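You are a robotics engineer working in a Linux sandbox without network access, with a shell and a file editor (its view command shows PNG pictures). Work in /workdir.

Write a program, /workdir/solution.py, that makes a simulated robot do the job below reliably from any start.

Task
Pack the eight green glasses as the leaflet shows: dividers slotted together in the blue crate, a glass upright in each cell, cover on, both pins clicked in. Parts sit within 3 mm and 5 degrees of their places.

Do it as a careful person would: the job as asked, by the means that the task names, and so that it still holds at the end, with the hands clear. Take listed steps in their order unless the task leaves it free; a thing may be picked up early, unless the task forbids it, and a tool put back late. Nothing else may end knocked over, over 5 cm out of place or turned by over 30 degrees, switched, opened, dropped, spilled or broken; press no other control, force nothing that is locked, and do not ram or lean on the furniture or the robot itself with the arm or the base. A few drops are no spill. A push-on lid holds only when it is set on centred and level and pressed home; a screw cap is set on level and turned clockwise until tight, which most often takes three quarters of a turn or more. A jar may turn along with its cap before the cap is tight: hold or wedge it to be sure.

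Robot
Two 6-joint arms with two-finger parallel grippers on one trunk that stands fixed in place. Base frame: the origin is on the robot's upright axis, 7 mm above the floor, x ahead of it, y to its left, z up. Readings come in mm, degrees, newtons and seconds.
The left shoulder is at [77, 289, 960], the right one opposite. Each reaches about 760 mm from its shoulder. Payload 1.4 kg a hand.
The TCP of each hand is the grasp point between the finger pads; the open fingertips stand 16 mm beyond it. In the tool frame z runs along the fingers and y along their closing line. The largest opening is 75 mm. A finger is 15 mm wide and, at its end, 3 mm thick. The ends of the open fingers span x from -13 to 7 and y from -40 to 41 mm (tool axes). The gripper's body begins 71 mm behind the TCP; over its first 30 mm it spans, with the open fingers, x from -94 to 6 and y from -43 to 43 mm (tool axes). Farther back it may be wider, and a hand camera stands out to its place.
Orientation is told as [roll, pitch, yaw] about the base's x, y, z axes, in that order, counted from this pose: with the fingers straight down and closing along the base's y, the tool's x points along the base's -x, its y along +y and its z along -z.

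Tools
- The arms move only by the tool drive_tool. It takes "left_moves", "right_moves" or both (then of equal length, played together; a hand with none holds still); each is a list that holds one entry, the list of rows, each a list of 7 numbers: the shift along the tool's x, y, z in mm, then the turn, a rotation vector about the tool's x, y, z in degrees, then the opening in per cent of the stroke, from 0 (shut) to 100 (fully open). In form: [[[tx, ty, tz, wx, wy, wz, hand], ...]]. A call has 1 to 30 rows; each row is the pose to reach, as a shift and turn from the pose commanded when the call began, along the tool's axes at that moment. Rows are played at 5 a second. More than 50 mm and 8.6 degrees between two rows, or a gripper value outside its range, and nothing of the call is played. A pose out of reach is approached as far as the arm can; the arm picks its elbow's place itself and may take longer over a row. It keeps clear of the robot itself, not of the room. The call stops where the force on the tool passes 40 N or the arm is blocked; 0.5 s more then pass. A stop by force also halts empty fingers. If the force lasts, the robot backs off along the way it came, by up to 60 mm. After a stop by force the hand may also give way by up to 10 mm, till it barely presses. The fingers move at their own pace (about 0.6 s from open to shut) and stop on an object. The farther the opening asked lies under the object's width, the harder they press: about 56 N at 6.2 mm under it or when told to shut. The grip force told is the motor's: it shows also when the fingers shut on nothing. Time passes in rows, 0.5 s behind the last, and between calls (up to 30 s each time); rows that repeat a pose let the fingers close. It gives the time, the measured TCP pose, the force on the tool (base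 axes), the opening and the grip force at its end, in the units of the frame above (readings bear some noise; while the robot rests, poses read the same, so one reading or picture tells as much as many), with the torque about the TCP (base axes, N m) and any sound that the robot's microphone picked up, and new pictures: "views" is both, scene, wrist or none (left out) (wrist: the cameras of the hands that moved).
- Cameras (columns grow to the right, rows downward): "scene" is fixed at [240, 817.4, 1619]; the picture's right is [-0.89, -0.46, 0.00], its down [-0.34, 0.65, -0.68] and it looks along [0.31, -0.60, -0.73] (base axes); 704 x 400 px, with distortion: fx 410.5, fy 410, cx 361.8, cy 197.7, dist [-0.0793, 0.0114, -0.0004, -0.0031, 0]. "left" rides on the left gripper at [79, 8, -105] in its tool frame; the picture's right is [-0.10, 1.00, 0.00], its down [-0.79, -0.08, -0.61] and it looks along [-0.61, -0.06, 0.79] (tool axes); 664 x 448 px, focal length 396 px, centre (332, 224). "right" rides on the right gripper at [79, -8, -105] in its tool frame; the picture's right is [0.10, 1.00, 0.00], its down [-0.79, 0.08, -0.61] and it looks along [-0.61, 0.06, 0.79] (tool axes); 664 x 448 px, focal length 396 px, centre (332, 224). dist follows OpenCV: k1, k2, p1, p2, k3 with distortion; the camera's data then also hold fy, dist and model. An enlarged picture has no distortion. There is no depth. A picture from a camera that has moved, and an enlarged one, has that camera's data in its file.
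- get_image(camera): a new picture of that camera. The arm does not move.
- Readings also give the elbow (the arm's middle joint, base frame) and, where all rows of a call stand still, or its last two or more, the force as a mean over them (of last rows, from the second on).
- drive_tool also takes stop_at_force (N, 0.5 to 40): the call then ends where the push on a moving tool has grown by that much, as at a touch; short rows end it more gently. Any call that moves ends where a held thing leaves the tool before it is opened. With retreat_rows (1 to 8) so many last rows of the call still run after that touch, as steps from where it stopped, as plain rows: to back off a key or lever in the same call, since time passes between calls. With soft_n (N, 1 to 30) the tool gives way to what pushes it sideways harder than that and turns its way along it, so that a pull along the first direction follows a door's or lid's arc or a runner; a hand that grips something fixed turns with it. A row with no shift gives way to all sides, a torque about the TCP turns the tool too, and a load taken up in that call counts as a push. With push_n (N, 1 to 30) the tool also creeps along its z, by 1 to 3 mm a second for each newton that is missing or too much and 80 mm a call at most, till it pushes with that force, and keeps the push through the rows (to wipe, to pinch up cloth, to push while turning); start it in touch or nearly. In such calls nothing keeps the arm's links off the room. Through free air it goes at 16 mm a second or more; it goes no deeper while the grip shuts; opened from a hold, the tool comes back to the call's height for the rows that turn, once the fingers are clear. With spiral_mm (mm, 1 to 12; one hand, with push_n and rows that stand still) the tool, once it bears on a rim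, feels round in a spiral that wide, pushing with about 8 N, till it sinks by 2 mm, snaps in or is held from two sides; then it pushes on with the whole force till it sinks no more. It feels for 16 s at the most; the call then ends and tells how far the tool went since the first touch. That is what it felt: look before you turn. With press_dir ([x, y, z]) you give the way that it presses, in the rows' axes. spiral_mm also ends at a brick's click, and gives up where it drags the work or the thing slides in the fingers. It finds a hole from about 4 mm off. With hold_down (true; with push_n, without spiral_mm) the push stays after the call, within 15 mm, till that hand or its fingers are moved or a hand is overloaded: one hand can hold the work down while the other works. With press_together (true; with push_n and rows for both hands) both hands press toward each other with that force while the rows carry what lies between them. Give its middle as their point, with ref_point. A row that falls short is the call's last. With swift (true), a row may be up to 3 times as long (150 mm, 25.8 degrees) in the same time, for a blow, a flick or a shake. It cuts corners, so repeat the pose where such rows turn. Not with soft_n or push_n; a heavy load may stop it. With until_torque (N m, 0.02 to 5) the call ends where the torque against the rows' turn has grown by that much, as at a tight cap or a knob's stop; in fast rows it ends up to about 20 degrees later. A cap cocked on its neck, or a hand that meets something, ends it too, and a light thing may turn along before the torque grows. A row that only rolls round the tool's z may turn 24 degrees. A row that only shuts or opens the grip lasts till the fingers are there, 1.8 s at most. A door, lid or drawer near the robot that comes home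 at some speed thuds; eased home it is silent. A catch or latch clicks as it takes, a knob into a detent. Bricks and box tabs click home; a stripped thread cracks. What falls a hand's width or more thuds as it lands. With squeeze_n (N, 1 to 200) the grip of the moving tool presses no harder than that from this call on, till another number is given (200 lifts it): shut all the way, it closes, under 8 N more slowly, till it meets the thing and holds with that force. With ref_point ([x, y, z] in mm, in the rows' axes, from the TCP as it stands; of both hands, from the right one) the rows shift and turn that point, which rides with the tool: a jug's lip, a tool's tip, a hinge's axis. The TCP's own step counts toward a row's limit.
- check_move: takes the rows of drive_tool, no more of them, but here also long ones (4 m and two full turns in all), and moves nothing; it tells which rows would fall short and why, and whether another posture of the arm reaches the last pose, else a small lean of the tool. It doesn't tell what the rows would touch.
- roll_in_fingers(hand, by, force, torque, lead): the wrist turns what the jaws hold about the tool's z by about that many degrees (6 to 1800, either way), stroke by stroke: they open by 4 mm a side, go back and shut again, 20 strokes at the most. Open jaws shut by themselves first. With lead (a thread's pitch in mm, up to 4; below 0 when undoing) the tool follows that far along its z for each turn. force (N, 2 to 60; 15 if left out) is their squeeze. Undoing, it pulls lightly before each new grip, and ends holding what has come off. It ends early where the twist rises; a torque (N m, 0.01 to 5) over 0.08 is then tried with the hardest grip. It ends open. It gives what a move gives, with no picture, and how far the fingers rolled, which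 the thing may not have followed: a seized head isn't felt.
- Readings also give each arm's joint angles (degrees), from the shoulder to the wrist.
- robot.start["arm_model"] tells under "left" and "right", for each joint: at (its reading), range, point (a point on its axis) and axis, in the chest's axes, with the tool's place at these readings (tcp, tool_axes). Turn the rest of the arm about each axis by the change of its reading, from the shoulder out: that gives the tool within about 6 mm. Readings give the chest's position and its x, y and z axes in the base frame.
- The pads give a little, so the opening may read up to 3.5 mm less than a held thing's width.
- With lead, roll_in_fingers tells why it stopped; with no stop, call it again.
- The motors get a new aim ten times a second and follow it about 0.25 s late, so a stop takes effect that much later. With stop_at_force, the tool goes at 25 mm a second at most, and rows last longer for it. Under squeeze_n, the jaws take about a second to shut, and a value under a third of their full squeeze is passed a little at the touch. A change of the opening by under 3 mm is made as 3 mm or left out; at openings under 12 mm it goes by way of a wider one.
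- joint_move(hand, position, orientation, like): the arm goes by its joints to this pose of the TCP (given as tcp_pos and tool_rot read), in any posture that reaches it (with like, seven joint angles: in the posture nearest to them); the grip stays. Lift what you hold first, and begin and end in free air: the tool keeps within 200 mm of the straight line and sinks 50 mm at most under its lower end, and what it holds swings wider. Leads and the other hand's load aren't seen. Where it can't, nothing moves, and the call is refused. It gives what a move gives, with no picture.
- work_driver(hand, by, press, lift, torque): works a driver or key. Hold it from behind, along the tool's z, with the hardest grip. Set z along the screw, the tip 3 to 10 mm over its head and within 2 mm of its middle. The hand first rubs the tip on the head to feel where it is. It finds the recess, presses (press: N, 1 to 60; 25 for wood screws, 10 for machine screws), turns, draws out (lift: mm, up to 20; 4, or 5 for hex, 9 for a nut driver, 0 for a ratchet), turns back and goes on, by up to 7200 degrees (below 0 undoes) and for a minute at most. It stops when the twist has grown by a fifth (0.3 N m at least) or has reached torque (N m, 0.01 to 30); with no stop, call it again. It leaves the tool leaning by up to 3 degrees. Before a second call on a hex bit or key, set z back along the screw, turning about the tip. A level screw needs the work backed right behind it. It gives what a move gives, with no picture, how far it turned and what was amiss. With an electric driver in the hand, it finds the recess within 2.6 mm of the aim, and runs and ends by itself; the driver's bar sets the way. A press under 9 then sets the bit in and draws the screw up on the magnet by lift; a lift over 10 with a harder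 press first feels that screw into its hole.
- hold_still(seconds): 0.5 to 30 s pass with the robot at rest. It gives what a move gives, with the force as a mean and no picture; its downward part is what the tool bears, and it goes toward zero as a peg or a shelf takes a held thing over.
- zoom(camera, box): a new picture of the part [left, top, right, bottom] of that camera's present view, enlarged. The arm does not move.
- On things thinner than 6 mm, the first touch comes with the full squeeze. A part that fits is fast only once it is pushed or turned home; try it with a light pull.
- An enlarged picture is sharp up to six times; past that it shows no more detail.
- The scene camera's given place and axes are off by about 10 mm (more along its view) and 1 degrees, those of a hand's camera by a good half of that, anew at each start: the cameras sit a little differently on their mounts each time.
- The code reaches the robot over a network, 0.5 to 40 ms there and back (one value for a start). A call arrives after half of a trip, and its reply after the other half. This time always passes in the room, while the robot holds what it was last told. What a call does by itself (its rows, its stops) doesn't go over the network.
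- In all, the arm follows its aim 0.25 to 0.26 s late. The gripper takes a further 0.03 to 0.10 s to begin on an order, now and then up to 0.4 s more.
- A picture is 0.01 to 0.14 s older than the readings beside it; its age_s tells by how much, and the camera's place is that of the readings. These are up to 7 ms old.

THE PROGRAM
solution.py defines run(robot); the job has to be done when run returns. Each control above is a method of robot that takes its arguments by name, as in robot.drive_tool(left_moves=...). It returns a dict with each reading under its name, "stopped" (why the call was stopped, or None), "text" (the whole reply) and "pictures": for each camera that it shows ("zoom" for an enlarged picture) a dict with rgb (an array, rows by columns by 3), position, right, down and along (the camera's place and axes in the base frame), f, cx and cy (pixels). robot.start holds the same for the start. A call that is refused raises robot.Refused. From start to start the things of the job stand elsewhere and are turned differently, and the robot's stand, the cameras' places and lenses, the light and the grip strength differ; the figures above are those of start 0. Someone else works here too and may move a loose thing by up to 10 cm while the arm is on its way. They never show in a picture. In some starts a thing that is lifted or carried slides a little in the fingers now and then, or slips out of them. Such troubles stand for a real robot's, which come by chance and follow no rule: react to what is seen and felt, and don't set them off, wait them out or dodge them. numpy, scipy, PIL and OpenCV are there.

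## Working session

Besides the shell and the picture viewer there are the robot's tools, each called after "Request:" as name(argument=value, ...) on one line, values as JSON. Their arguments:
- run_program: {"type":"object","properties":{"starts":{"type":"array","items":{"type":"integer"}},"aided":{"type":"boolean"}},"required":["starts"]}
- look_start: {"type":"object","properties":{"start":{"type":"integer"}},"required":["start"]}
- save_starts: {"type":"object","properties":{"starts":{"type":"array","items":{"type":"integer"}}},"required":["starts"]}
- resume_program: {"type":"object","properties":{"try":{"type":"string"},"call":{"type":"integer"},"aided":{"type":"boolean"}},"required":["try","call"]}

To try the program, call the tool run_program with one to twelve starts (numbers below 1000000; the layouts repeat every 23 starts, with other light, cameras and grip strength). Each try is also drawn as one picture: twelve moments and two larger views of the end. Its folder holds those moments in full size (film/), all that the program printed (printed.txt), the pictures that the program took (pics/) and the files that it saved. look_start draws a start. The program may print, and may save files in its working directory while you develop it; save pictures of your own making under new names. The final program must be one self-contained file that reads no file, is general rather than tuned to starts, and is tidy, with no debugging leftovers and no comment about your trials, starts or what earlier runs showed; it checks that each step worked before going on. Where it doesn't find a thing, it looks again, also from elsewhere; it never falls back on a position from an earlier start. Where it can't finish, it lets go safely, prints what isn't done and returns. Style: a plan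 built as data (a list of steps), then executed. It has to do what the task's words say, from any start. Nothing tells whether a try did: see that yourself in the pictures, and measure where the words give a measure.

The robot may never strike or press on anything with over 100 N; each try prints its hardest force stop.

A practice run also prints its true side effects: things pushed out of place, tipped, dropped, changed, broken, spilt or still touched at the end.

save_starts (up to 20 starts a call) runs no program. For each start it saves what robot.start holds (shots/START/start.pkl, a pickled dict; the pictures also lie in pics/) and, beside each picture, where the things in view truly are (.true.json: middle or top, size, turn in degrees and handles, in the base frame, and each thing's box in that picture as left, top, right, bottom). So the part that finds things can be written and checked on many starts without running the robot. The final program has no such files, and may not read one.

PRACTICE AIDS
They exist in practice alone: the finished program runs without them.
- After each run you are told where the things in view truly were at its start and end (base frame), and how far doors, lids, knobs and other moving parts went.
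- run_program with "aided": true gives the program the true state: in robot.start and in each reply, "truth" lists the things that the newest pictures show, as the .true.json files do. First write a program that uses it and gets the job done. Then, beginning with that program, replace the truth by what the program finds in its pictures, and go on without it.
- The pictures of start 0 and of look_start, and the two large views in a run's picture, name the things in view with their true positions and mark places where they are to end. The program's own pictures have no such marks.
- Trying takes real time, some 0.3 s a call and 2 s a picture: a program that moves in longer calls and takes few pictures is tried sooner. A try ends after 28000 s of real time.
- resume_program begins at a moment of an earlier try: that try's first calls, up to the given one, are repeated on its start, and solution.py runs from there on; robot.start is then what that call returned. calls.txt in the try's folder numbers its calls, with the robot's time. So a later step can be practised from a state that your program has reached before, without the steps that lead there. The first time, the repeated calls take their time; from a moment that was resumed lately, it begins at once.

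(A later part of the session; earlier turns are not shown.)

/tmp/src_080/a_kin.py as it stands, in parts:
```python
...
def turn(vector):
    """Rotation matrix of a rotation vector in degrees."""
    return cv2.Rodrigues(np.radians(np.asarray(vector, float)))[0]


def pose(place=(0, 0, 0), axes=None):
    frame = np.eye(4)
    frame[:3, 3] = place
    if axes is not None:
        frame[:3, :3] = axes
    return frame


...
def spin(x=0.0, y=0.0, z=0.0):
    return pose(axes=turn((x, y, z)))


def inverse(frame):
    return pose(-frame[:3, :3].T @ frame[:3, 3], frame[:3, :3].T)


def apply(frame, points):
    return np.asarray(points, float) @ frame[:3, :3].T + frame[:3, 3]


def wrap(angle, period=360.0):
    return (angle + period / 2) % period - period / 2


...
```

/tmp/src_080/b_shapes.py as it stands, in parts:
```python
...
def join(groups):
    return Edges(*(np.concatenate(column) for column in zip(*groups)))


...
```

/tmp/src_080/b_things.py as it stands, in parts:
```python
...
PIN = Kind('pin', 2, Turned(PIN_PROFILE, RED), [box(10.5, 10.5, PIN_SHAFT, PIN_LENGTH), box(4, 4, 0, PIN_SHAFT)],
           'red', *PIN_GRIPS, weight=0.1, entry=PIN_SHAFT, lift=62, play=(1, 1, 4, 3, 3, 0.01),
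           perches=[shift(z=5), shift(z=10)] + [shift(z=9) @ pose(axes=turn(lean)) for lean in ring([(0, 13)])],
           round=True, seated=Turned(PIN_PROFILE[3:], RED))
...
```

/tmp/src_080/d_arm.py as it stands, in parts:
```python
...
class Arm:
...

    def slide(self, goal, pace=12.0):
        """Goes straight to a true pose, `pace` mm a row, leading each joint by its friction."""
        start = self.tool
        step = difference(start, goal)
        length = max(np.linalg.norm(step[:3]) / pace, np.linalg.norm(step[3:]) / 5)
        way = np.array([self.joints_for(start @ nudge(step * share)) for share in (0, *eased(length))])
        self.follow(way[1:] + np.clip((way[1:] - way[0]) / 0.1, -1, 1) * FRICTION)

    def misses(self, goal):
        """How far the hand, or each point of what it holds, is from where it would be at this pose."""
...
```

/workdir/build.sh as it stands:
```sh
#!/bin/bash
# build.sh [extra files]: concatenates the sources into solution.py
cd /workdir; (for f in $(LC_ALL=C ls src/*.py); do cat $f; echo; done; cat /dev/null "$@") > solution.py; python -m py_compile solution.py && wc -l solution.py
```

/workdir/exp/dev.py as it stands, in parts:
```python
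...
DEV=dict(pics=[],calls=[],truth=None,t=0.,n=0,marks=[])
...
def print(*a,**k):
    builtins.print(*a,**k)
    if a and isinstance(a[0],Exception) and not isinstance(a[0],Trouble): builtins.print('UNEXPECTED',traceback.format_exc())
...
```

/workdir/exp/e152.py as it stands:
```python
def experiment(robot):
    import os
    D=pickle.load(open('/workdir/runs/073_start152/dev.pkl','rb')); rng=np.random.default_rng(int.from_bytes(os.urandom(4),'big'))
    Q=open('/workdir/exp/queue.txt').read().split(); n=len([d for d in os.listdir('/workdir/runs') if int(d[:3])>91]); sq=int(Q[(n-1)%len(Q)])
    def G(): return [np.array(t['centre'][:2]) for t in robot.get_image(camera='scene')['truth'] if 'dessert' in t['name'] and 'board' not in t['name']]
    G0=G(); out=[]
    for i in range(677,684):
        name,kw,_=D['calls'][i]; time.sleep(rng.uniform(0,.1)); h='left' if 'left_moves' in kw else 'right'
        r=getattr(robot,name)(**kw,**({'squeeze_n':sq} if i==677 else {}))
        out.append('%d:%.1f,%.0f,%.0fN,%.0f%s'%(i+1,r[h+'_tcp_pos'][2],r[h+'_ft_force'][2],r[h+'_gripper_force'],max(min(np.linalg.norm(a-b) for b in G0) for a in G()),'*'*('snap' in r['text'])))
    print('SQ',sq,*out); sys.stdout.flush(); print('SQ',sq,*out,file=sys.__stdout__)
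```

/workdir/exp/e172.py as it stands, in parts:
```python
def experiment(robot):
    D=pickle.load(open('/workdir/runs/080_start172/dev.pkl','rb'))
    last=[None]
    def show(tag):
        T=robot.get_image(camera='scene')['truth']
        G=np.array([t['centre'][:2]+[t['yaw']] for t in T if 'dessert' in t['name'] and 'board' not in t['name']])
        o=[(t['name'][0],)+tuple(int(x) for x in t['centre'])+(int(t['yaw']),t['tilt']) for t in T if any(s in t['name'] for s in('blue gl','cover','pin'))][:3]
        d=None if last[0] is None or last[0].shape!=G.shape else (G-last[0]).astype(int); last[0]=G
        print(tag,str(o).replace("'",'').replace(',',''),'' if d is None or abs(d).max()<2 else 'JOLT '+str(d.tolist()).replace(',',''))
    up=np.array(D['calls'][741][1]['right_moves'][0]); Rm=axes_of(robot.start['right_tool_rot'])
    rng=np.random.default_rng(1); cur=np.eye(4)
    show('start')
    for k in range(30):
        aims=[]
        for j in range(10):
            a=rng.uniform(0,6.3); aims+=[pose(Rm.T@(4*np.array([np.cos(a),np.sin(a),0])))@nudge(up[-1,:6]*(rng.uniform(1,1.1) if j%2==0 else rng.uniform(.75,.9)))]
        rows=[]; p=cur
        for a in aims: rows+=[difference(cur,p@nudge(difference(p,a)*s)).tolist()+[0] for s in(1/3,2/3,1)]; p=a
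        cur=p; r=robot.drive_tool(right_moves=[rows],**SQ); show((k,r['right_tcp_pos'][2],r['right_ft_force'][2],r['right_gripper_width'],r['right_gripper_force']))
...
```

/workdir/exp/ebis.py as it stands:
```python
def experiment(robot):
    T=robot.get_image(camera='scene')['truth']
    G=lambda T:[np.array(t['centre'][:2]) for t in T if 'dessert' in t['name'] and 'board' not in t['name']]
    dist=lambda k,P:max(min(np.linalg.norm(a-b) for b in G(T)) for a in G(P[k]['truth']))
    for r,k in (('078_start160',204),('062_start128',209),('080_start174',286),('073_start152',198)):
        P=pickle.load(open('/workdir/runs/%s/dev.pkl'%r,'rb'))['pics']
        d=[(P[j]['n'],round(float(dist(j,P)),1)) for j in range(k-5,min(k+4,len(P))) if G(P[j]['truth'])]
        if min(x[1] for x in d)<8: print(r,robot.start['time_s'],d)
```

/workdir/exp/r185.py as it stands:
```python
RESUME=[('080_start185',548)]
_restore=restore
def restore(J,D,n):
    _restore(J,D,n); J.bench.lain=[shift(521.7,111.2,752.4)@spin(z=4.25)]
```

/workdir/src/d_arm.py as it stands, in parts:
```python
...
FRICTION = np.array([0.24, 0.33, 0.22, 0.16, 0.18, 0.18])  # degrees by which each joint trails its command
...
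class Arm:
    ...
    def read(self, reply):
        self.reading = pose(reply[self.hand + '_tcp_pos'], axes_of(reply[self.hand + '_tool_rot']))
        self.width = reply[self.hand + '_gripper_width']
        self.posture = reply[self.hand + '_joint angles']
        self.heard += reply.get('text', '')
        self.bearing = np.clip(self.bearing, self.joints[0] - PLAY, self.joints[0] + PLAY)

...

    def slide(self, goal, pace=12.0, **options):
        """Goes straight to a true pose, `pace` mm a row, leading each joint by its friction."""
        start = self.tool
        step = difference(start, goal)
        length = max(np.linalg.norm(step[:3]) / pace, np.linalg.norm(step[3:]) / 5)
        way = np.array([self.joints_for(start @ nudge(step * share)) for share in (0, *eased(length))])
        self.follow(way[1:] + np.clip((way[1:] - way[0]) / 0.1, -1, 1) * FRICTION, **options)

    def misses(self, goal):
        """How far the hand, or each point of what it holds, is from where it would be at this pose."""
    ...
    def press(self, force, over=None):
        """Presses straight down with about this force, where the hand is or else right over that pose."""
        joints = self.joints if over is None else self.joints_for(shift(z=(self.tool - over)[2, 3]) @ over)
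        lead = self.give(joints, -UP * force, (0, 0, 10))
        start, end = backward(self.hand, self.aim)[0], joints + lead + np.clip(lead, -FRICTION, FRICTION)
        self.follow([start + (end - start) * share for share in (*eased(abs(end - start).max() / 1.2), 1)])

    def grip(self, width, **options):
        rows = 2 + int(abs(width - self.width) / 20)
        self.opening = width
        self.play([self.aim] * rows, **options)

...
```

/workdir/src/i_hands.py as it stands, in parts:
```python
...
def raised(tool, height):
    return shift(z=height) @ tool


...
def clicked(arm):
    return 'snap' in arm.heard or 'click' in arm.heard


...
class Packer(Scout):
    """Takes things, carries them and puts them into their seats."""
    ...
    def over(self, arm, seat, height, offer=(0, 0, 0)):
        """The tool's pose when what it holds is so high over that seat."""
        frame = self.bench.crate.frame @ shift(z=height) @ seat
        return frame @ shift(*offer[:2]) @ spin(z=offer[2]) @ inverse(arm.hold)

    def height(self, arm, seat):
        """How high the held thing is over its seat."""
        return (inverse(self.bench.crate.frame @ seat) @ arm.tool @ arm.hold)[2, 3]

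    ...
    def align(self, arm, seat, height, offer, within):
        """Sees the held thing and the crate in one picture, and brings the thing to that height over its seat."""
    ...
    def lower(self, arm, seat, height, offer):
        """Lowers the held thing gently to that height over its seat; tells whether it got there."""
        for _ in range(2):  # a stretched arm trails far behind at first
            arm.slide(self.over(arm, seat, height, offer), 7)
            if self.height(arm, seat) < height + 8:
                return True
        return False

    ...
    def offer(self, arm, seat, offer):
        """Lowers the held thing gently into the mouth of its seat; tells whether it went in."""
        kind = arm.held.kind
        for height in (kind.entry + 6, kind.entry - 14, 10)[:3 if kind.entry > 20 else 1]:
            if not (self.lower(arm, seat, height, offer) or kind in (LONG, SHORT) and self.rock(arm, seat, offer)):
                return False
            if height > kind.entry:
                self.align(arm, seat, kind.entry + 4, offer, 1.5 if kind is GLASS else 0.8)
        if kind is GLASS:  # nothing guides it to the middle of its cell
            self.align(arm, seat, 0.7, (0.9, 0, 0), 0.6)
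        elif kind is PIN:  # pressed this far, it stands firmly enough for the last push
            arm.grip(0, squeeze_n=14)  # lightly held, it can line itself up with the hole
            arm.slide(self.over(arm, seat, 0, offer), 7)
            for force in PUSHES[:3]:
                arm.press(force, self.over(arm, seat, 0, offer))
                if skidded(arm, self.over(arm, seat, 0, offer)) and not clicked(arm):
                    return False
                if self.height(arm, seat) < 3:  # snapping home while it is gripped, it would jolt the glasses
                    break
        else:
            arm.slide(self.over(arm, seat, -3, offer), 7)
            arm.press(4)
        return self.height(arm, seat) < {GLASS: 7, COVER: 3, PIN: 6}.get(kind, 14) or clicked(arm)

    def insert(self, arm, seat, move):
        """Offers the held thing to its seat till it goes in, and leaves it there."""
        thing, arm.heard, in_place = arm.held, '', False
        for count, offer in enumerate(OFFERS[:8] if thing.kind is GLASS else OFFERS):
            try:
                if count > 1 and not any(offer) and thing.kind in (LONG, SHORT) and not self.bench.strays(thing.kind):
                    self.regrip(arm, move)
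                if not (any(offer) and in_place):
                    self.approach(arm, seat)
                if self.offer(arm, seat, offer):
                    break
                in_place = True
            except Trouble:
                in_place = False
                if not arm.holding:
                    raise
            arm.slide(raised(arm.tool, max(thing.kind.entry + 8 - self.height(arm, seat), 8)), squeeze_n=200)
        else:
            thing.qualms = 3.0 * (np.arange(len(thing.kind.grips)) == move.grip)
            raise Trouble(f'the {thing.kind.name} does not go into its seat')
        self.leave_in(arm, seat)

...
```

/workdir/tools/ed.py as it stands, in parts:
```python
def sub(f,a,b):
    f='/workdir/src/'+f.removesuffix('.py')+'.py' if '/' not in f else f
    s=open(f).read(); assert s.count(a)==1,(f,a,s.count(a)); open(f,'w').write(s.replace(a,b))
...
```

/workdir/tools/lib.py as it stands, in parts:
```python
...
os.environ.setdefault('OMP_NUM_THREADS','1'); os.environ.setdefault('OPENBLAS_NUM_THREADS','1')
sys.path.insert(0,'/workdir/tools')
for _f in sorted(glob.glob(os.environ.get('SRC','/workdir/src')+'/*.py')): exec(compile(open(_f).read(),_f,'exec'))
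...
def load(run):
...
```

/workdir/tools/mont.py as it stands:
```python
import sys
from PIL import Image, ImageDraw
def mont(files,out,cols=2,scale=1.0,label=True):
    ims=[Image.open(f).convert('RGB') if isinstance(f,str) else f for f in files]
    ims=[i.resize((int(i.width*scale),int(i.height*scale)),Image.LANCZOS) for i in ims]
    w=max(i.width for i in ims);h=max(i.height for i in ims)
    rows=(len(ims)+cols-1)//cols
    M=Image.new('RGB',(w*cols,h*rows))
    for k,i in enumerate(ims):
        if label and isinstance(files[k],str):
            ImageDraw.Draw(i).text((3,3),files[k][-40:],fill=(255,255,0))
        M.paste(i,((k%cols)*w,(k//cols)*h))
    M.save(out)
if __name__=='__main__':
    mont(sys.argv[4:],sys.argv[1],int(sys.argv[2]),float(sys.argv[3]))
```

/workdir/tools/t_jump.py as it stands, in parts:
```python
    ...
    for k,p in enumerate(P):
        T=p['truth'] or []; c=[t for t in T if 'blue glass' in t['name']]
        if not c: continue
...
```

```bash
cd /workdir && cat > /tmp/t.py <<'EOF'
import sys; sys.path.insert(0,'/workdir/tools')
from lib import *
for run,k in [('049_start111',190),('062_start128',209),('071_start146',228),('073_start152',198),('078_start160',204),('078_start160',217),('078_start162',198),('080_start172',212),('080_start174',286),('100_start215',190)]:
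    D=pickle.load(open(f'runs/{run}/dev.pkl','rb')); P=D['pics']
    G=lambda j:[t for t in P[j]['truth'] if 'dessert' in t['name']]
    a=max(j for j in range(k) if len(G(j))==8); b=min(j for j in range(k,len(P)) if len(G(j))==8)
    c=[t for t in P[b]['truth'] if 'blue glass' in t['name']][0]; c0=[t for t in P[a]['truth'] if 'blue glass' in t['name']][0]; F=inverse(pose(c['centre'],turn((0,0,c['yaw']))))
    pin=apply(F,P[k-1]['tool'][:3,3]); s=np.sign(pin[0]); F=spin(z=0 if s>0 else 180)@F
    print(run,a,b,P[k-1]['hand'],'crate',np.subtract(c['centre'],c0['centre']),c['yaw']-c0['yaw'],'closing',(F@P[k-1]['tool'])[:3,1].round(1))
    print('   ',' '.join('%d(%d,%d):%s%+d°'%(i,*np.round(apply(F,x['centre'])[:2]/[32,30]),','.join('%d'%v for v in np.round(F[:2,:3]@np.subtract(y['centre'],x['centre']))),wrap(y['yaw']-x['yaw'],360)) for i,(x,y) in enumerate(zip(G(a),G(b)))))
EOF
python3 /tmp/t.py
```

```text
049_start111 189 190 left crate [1. 1. 0.] 0.0 closing [-0.   1.   0.1]
    0(3,1):1,-2+0° 1(1,1):0,-1+0° 2(1,-1):0,-1-1° 3(-3,-1):0,0+0° 4(-1,-1):0,-1+0° 5(-1,1):1,-1-1° 6(3,-1):0,-2-1° 7(-3,1):0,0-1°
062_start128 208 209 left crate [0. 1. 0.] 0.0 closing [ 0.3 -0.9  0. ]
    0(-3,-1):4,-1+1° 1(-1,-1):3,-1+1° 2(-1,1):1,0+1° 3(1,-1):1,0+1° 4(1,1):0,0+0° 5(-3,1):3,0+1° 6(3,1):-1,0+0° 7(3,-1):0,0+1°
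071_start146 227 228 left crate [-2.  0.  0.] 1.0 closing [ 0.  1. -0.]
    0(-1,-1):0,1+0° 1(1,1):0,1+1° 2(-1,1):-1,1+0° 3(1,-1):0,1+1° 4(-3,-1):0,1+1° 5(-3,1):0,0+1° 6(3,-1):1,2+0° 7(3,1):0,2+0°
073_start152 197 198 right crate [1. 0. 0.] 0.0 closing [0.2 1.  0. ]
    0(1,1):-1,0-1° 1(-1,-1):4,-1-4° 2(3,1):0,-1+0° 3(-1,1):-1,0+0° 4(1,-1):1,0-2° 5(3,-1):-1,0+0° 6(-3,1):4,2+2° 7(-3,-1):5,1-2°
078_start160 203 204 left crate [0. 0. 0.] 0.0 closing [-0.2  1.   0. ]
    0(-1,-1):-1,0+0° 1(1,1):-2,0+0° 2(3,-1):0,1+1° 3(3,1):-1,0-1° 4(-3,-1):-1,0+0° 5(-1,1):-1,0+0° 6(1,-1):-2,0+0° 7(-3,1):-2,1+0°
078_start160 216 217 right crate [-1.  0.  0.] -1.0 closing [-0.2  1.   0. ]
    0(1,1):0,-1+0° 1(-1,-1):0,-1+0° 2(-3,1):1,0-1° 3(-3,-1):0,-1+0° 4(3,1):0,-2+0° 5(1,-1):0,-1+0° 6(-1,1):0,-1+0° 7(3,-1):-1,-1+0°
078_start162 197 198 right crate [1. 1. 0.] 0.0 closing [-0.6 -0.8 -0. ]
    0(-3,-1):-1,-1-3° 1(-1,1):-1,0-1° 2(-3,1):0,-1+0° 3(3,-1):-6,-1+0° 4(3,1):-2,-1-2° 5(-1,-1):-2,1-1° 6(1,1):-1,0-2° 7(1,-1):-4,-1-1°
080_start172 211 212 right crate [ 0. -1.  0.] -1.0 closing [-0.  1.  0.]
    0(-3,-1):6,-1-6° 1(-1,1):0,1-3° 2(-3,1):2,2-4° 3(1,1):-1,0-1° 4(-1,-1):3,-1-5° 5(3,-1):-1,1+0° 6(1,-1):-1,1+0° 7(3,1):0,-1+0°
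080_start174 285 286 right crate [-1. -1.  0.] 0.0 closing [-0.2  1.   0.1]
    0(-1,-1):1,-1-1° 1(1,1):1,-1-1° 2(3,1):1,-2-1° 3(-1,1):1,-1-1° 4(1,-1):1,-1+0° 5(3,-1):-1,-3-1° 6(-3,-1):0,0-1° 7(-3,1):1,0-1°
100_start215 189 190 right crate [0. 2. 0.] -1.0 closing [-0.2  1.   0. ]
    0(1,1):0,0-1° 1(-1,-1):-2,0-2° 2(3,1):-1,0-2° 3(-1,1):0,0-1° 4(1,-1):-3,1-2° 5(3,-1):-3,0-2° 6(-3,1):0,1+0° 7(-3,-1):0,0-1°
```

```bash
cd /workdir && cat > /tmp/e.py <<'EOF'
import sys; sys.path.insert(0,'/workdir/tools')
from ed import *
sub('i_hands','''            arm.grip(0, squeeze_n=14)  # lightly held, it can line itself up with the hole
''','')
sub('i_hands',', 8)), squeeze_n=200)',', 8)))')
sub('d_arm','''    def slide(self, goal, pace=12.0, **options):''','''    def slide(self, goal, pace=12.0):''')
sub('d_arm','''* FRICTION, **options)

    def misses''','''* FRICTION)

    def misses''')
EOF
python3 /tmp/e.py; diff -r /tmp/src_080 src | grep -c '^[<>]'; diff /tmp/src_080/d_arm.py src/d_arm.py
cat > exp/cycles.py <<'EOF'
_offer=Packer.offer
CYC=DEV.setdefault('cycles',[]); _rng=np.random.default_rng(1); _done=set()
def _look(s,arm,seat,phase):
    T=s.robot.get_image(camera='scene')['truth']
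    CYC.append(dict(phase=phase,n=DEV['n'],t=DEV['t'],hand=arm.hand,tool=arm.tool,height=s.height(arm,seat),force=DEV['calls'][-2][2].get(arm.hand+'_ft_force'),truth=[t for t in T if any(w in t['name'] for w in('dessert','blue glass','pin','cover'))]))
def offer(s,arm,seat,o):
    if arm.held.kind is PIN and round(seat[0,3]) not in _done:
        _done.add(round(seat[0,3]))
        for c in range(18):
            if not s.lower(arm,seat,PIN.entry+6,o): break
            s.align(arm,seat,PIN.entry+4,o,0.8); _look(s,arm,seat,'start')
            d=(*_rng.normal(0,.4,2),0)
            arm.slide(s.over(arm,seat,0,d),7); _look(s,arm,seat,'down')
            if s.height(arm,seat)<12:
                for f in (4,8):
                    if not clicked(arm): arm.press(f,s.over(arm,seat,0,d)); _look(s,arm,seat,'p%d'%f)
                if clicked(arm): return True
                arm.press(0); _look(s,arm,seat,'p0')
                if s.height(arm,seat)<5 and c%2:
                    arm.grip(26); _look(s,arm,seat,'open')
                    arm.grip(0,squeeze_n=6); arm.grip(0,squeeze_n=200); _look(s,arm,seat,'close')
            arm.slide(raised(arm.tool,24),9)
    return _offer(s,arm,seat,o)
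Packer.offer=offer
EOF
./build.sh exp/dev.py exp/cycles.py; cat >> exp/r185.py <<'EOF'
EOF
sed 's/range(18)/range(3)/' exp/cycles.py > /tmp/cyc3.py; ./build.sh exp/dev.py exp/r185.py /tmp/cyc3.py
```

```text
52
2561 solution.py
2565 solution.py
```

Request:
resume_program(try="080_start185", call=548, aided=true)

```text
start 185: the program ran to its end; ended at 1152 s after 287 calls; force stops 0; side effects: none; picture: runs/101_start185/film.png
truly, at the start (base frame, mm): blue glass crate middle [477.0, -85.0, 767.0], turned 0.0 degrees; long divider middle [543.0, 263.0, 772.0], turned -7.0 degrees; short divider middle [622.0, 296.0, 772.0], turned -7.0 degrees; short divider middle [473.0, 313.0, 772.0], turned -7.0 degrees; short divider middle [553.0, 346.0, 772.0], turned -7.0 degrees; green dessert glass middle [560.0, -362.0, 785.0], turned -97.0 degrees; green dessert glass middle [584.0, -269.0, 777.0], turned 145.0 degrees; green dessert glass middle [536.0, -539.0, 785.0], turned 131.0 degrees; green dessert glass middle [461.0, -257.0, 777.0], turned 115.0 degrees; green dessert glass middle [482.0, -379.0, 785.0], turned -119.0 degrees; green dessert glass middle [451.0, -517.0, 785.0], turned -2.0 degrees; green dessert glass middle [401.0, -343.0, 785.0], turned -97.0 degrees; green dessert glass middle [392.0, -423.0, 785.0], turned -97.0 degrees; clear crate cover middle [517.0, 118.0, 785.0], turned 5.0 degrees; red locking pin middle [316.0, -344.0, 755.0], turned 169.0 degrees; red locking pin middle [276.0, -366.0, 754.0], turned 137.0 degrees
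truly, at the end (base frame, mm): blue glass crate middle [410.0, -126.0, 767.0], turned 50.0 degrees; long divider middle [410.0, -126.0, 768.0], turned 50.0 degrees; short divider middle [451.0, -77.0, 768.0], turned -40.0 degrees; green dessert glass middle [453.0, -121.0, 781.0], turned -84.0 degrees; green dessert glass middle [495.0, -72.0, 781.0], turned 143.0 degrees; green dessert glass middle [449.0, -33.0, 781.0], turned 167.0 degrees; green dessert glass middle [366.0, -130.0, 781.0], turned -164.0 degrees; green dessert glass middle [325.0, -179.0, 781.0], turned -20.0 degrees; green dessert glass middle [408.0, -81.0, 781.0], turned 26.0 degrees; green dessert glass middle [413.0, -171.0, 781.0], turned -94.0 degrees; green dessert glass middle [370.0, -217.0, 781.0], turned -167.0 degrees; clear crate cover middle [410.0, -125.0, 813.0], turned 50.0 degrees; red locking pin middle [312.0, -242.0, 790.0], turned -118.0 degrees; red locking pin middle [508.0, -9.0, 789.0], turned -93.0 degrees; glass board middle [457.0, -430.0, 757.0], turned -97.0 degrees
```

```bash
cd /workdir && cat > tools/t_cyc.py <<'EOF'
from lib import *
from collections import Counter
N=Counter(); J=Counter()
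for d in sorted(glob.glob(f'runs/{sys.argv[1]}*')):
    C=pickle.load(open(d+'/dev.pkl','rb')).get('cycles',[]); print(d[5:],sum(c['phase']=='start' for c in C))
    for a,b in zip(C,C[1:]):
        if b['n']-a['n']>25: continue
        get=lambda c,w:[t for t in c['truth'] if w in t['name']]
        def rel(c):
            k=get(c,'blue glass')[0]; F=inverse(pose(k['centre'],turn((0,0,get(a,'blue glass')[0]['yaw'])))); F=spin(z=0 if apply(F,c['tool'][:3,3])[0]>0 else 180)@F
            return F,[apply(F,t['centre'])[:2] for t in get(c,'dessert')]
        if not get(a,'blue glass') or not get(b,'blue glass'): continue
        (F,A),(G,B)=rel(a),rel(b); mv=[(x,y-x) for x in A for y in B if np.linalg.norm(x-y)<20]; N[b['phase']]+=1
        pin=min(get(b,'pin') or [dict(centre=[0,0,0],tilt=0)],key=lambda t:np.linalg.norm(t['centre']-b['tool'][:3,3]))
        big=mv and np.ptp([m[0] for _,m in mv])>1.9; J[b['phase']]+=bool(big)
        if big or len(sys.argv)>2: print('  ',b['n'],b['phase'],b['hand'],'h %.1f'%b['height'],b['force'],'pin',(apply(G,pin['centre'])-[152.4,0,22.5]).round(0),pin['tilt'],len(mv),' '.join('(%d,%d):%d,%d'%(*np.round(x/[32,30]),*np.round(m)) for x,m in mv if np.linalg.norm(m)>1.5))
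print({k:(J[k],N[k]) for k in N})
EOF
python3 tools/t_cyc.py 101 v
```

```text
101_start185 4
   648 down right h 4.9 [-3.6, -2.4, 8.7] pin [-0. -0.  6.] 0 8 
   650 p4 right h 4.8 [-0.1, 1.5, 4.6] pin [-0. -0.  6.] 0 8 
   652 p8 right h 4.0 [0.6, -0.5, 9.6] pin [-0. -0.  6.] 0 8 
   654 p0 right h 5.1 [-1.3, -0.2, 2.0] pin [-0. -0.  6.] 0 8 
   745 down left h 8.2 [-2.1, 0.7, 3.4] pin [ 0.  0. 12.] 1 8 
   747 p4 left h 6.9 [-3.0, 0.0, 4.8] pin [ 0.  0. 10.] 1 8 
   749 p8 left h 1.3 [7.3, -2.1, 6.9] pin [0. 0. 6.] 1 8 
   751 p0 left h 3.4 [0.2, -0.1, 1.3] pin [-0. -0.  6.] 1 8 
   762 start left h 4.6 [4.5, -1.4, -4.3] pin [0. 2. 6.] 3 8 (3,-1):1,2 (-3,-1):1,-1
   764 down left h 3.0 [-10.5, 2.1, 1.1] pin [ 0. -1.  6.] 1 8 
   766 p4 left h 2.7 [7.4, -1.2, 2.3] pin [ 1. -0.  6.] 1 8 
   768 p8 left h 0.5 [1.1, 0.0, 9.2] pin [ 1. -0.  6.] 2 8 
   770 p0 left h 2.7 [-4.1, -0.3, 0.4] pin [ 1. -0.  6.] 2 8 
   772 open left h 2.3 [-0.4, -0.8, -0.1] pin [ 1. -0.  6.] 2 8 
   775 close left h 3.6 [2.4, -1.6, 0.7] pin [ 0. -1.  6.] 2 8 
   786 start left h 4.3 [-2.3, 0.6, -4.9] pin [-1.  2.  6.] 4 8 (3,-1):-1,2 (3,1):-1,3 (-3,1):-2,-3 (-3,-1):-1,-2
   788 down left h 3.0 [-0.7, -0.2, -0.4] pin [ 1. -1.  6.] 3 8 
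   790 p4 left h 1.7 [-10.0, 2.6, 6.1] pin [ 1. -1.  6.] 4 8 
   792 p8 left h 0.1 [1.5, 0.7, 8.9] pin [ 1. -1.  6.] 4 8 
   794 p0 left h 2.2 [-3.2, 0.5, -0.3] pin [ 1. -1.  6.] 4 8 
{'down': (0, 4), 'p4': (0, 4), 'p8': (0, 4), 'p0': (0, 4), 'start': (1, 2), 'open': (0, 1), 'close': (0, 1)}
```

```bash
cd /workdir && grep -v " fit " runs/101_start185/out.txt | awk -F'[[ ]' '$2>=654 && $2<=672' | cut -c1-200 | head -20
python3 - <<'EOF'
s=open('/workdir/exp/cycles.py').read()
i=s.index('def offer(')
s=s[:i]+'''_leave=Packer.leave_in
def leave_in(s,arm,seat):
    if arm.held.kind is PIN and not clicked(arm):
        _look(s,arm,seat,'start')
        with contextlib.suppress(Trouble):
            for c in range(16):
                d=(*_rng.normal(0,.5,2),0)
                for name,act in [('down',lambda:arm.slide(s.over(arm,seat,0,d),7)),('p4',lambda:arm.press(4,s.over(arm,seat,0,d))),('p8',lambda:arm.press(8,s.over(arm,seat,0,d))),
                                 ('p0',lambda:arm.press(0)),('open',lambda:arm.grip(30)),('close',lambda:(arm.grip(0,squeeze_n=6),arm.grip(0,squeeze_n=200)))]:
                    act(); _look(s,arm,seat,name+'*'*clicked(arm))
    return _leave(s,arm,seat)
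Packer.leave_in=leave_in
'''
open('/workdir/exp/cycles.py','w').write(s)
EOF
./build.sh exp/dev.py exp/cycles.py
```

```text
[657 926s p28] see_held -> width 19.3 true-est [-1.7  0.5  2.9] yaw -8.2 tilt 1/1.5
[660 928s p29] see_held -> width 19.3 true-est [-1.5 -1.3  1. ] yaw -8.1 tilt 1/1.2
[664 932s p30] see_held -> width 19.3 true-est [-2.  -1.9  0.6] yaw -8.9 tilt 0/0.5
[667 934s p31] see_held -> width 19.3 true-est [-2.3 -1.8  0.7] yaw -8.7 tilt 1/0.3
[670 939s p31] press -> 8 [ 308.6 -258.1  806.9] [-1.0, -0.2, 9.8]
[671 940s p31] press -> 12 [ 308.5 -259.3  805.5] [-2.6, 2.4, 12.9]
[671 940s p31] offer -> True (0, 0, 0) 2.1
2554 solution.py
```

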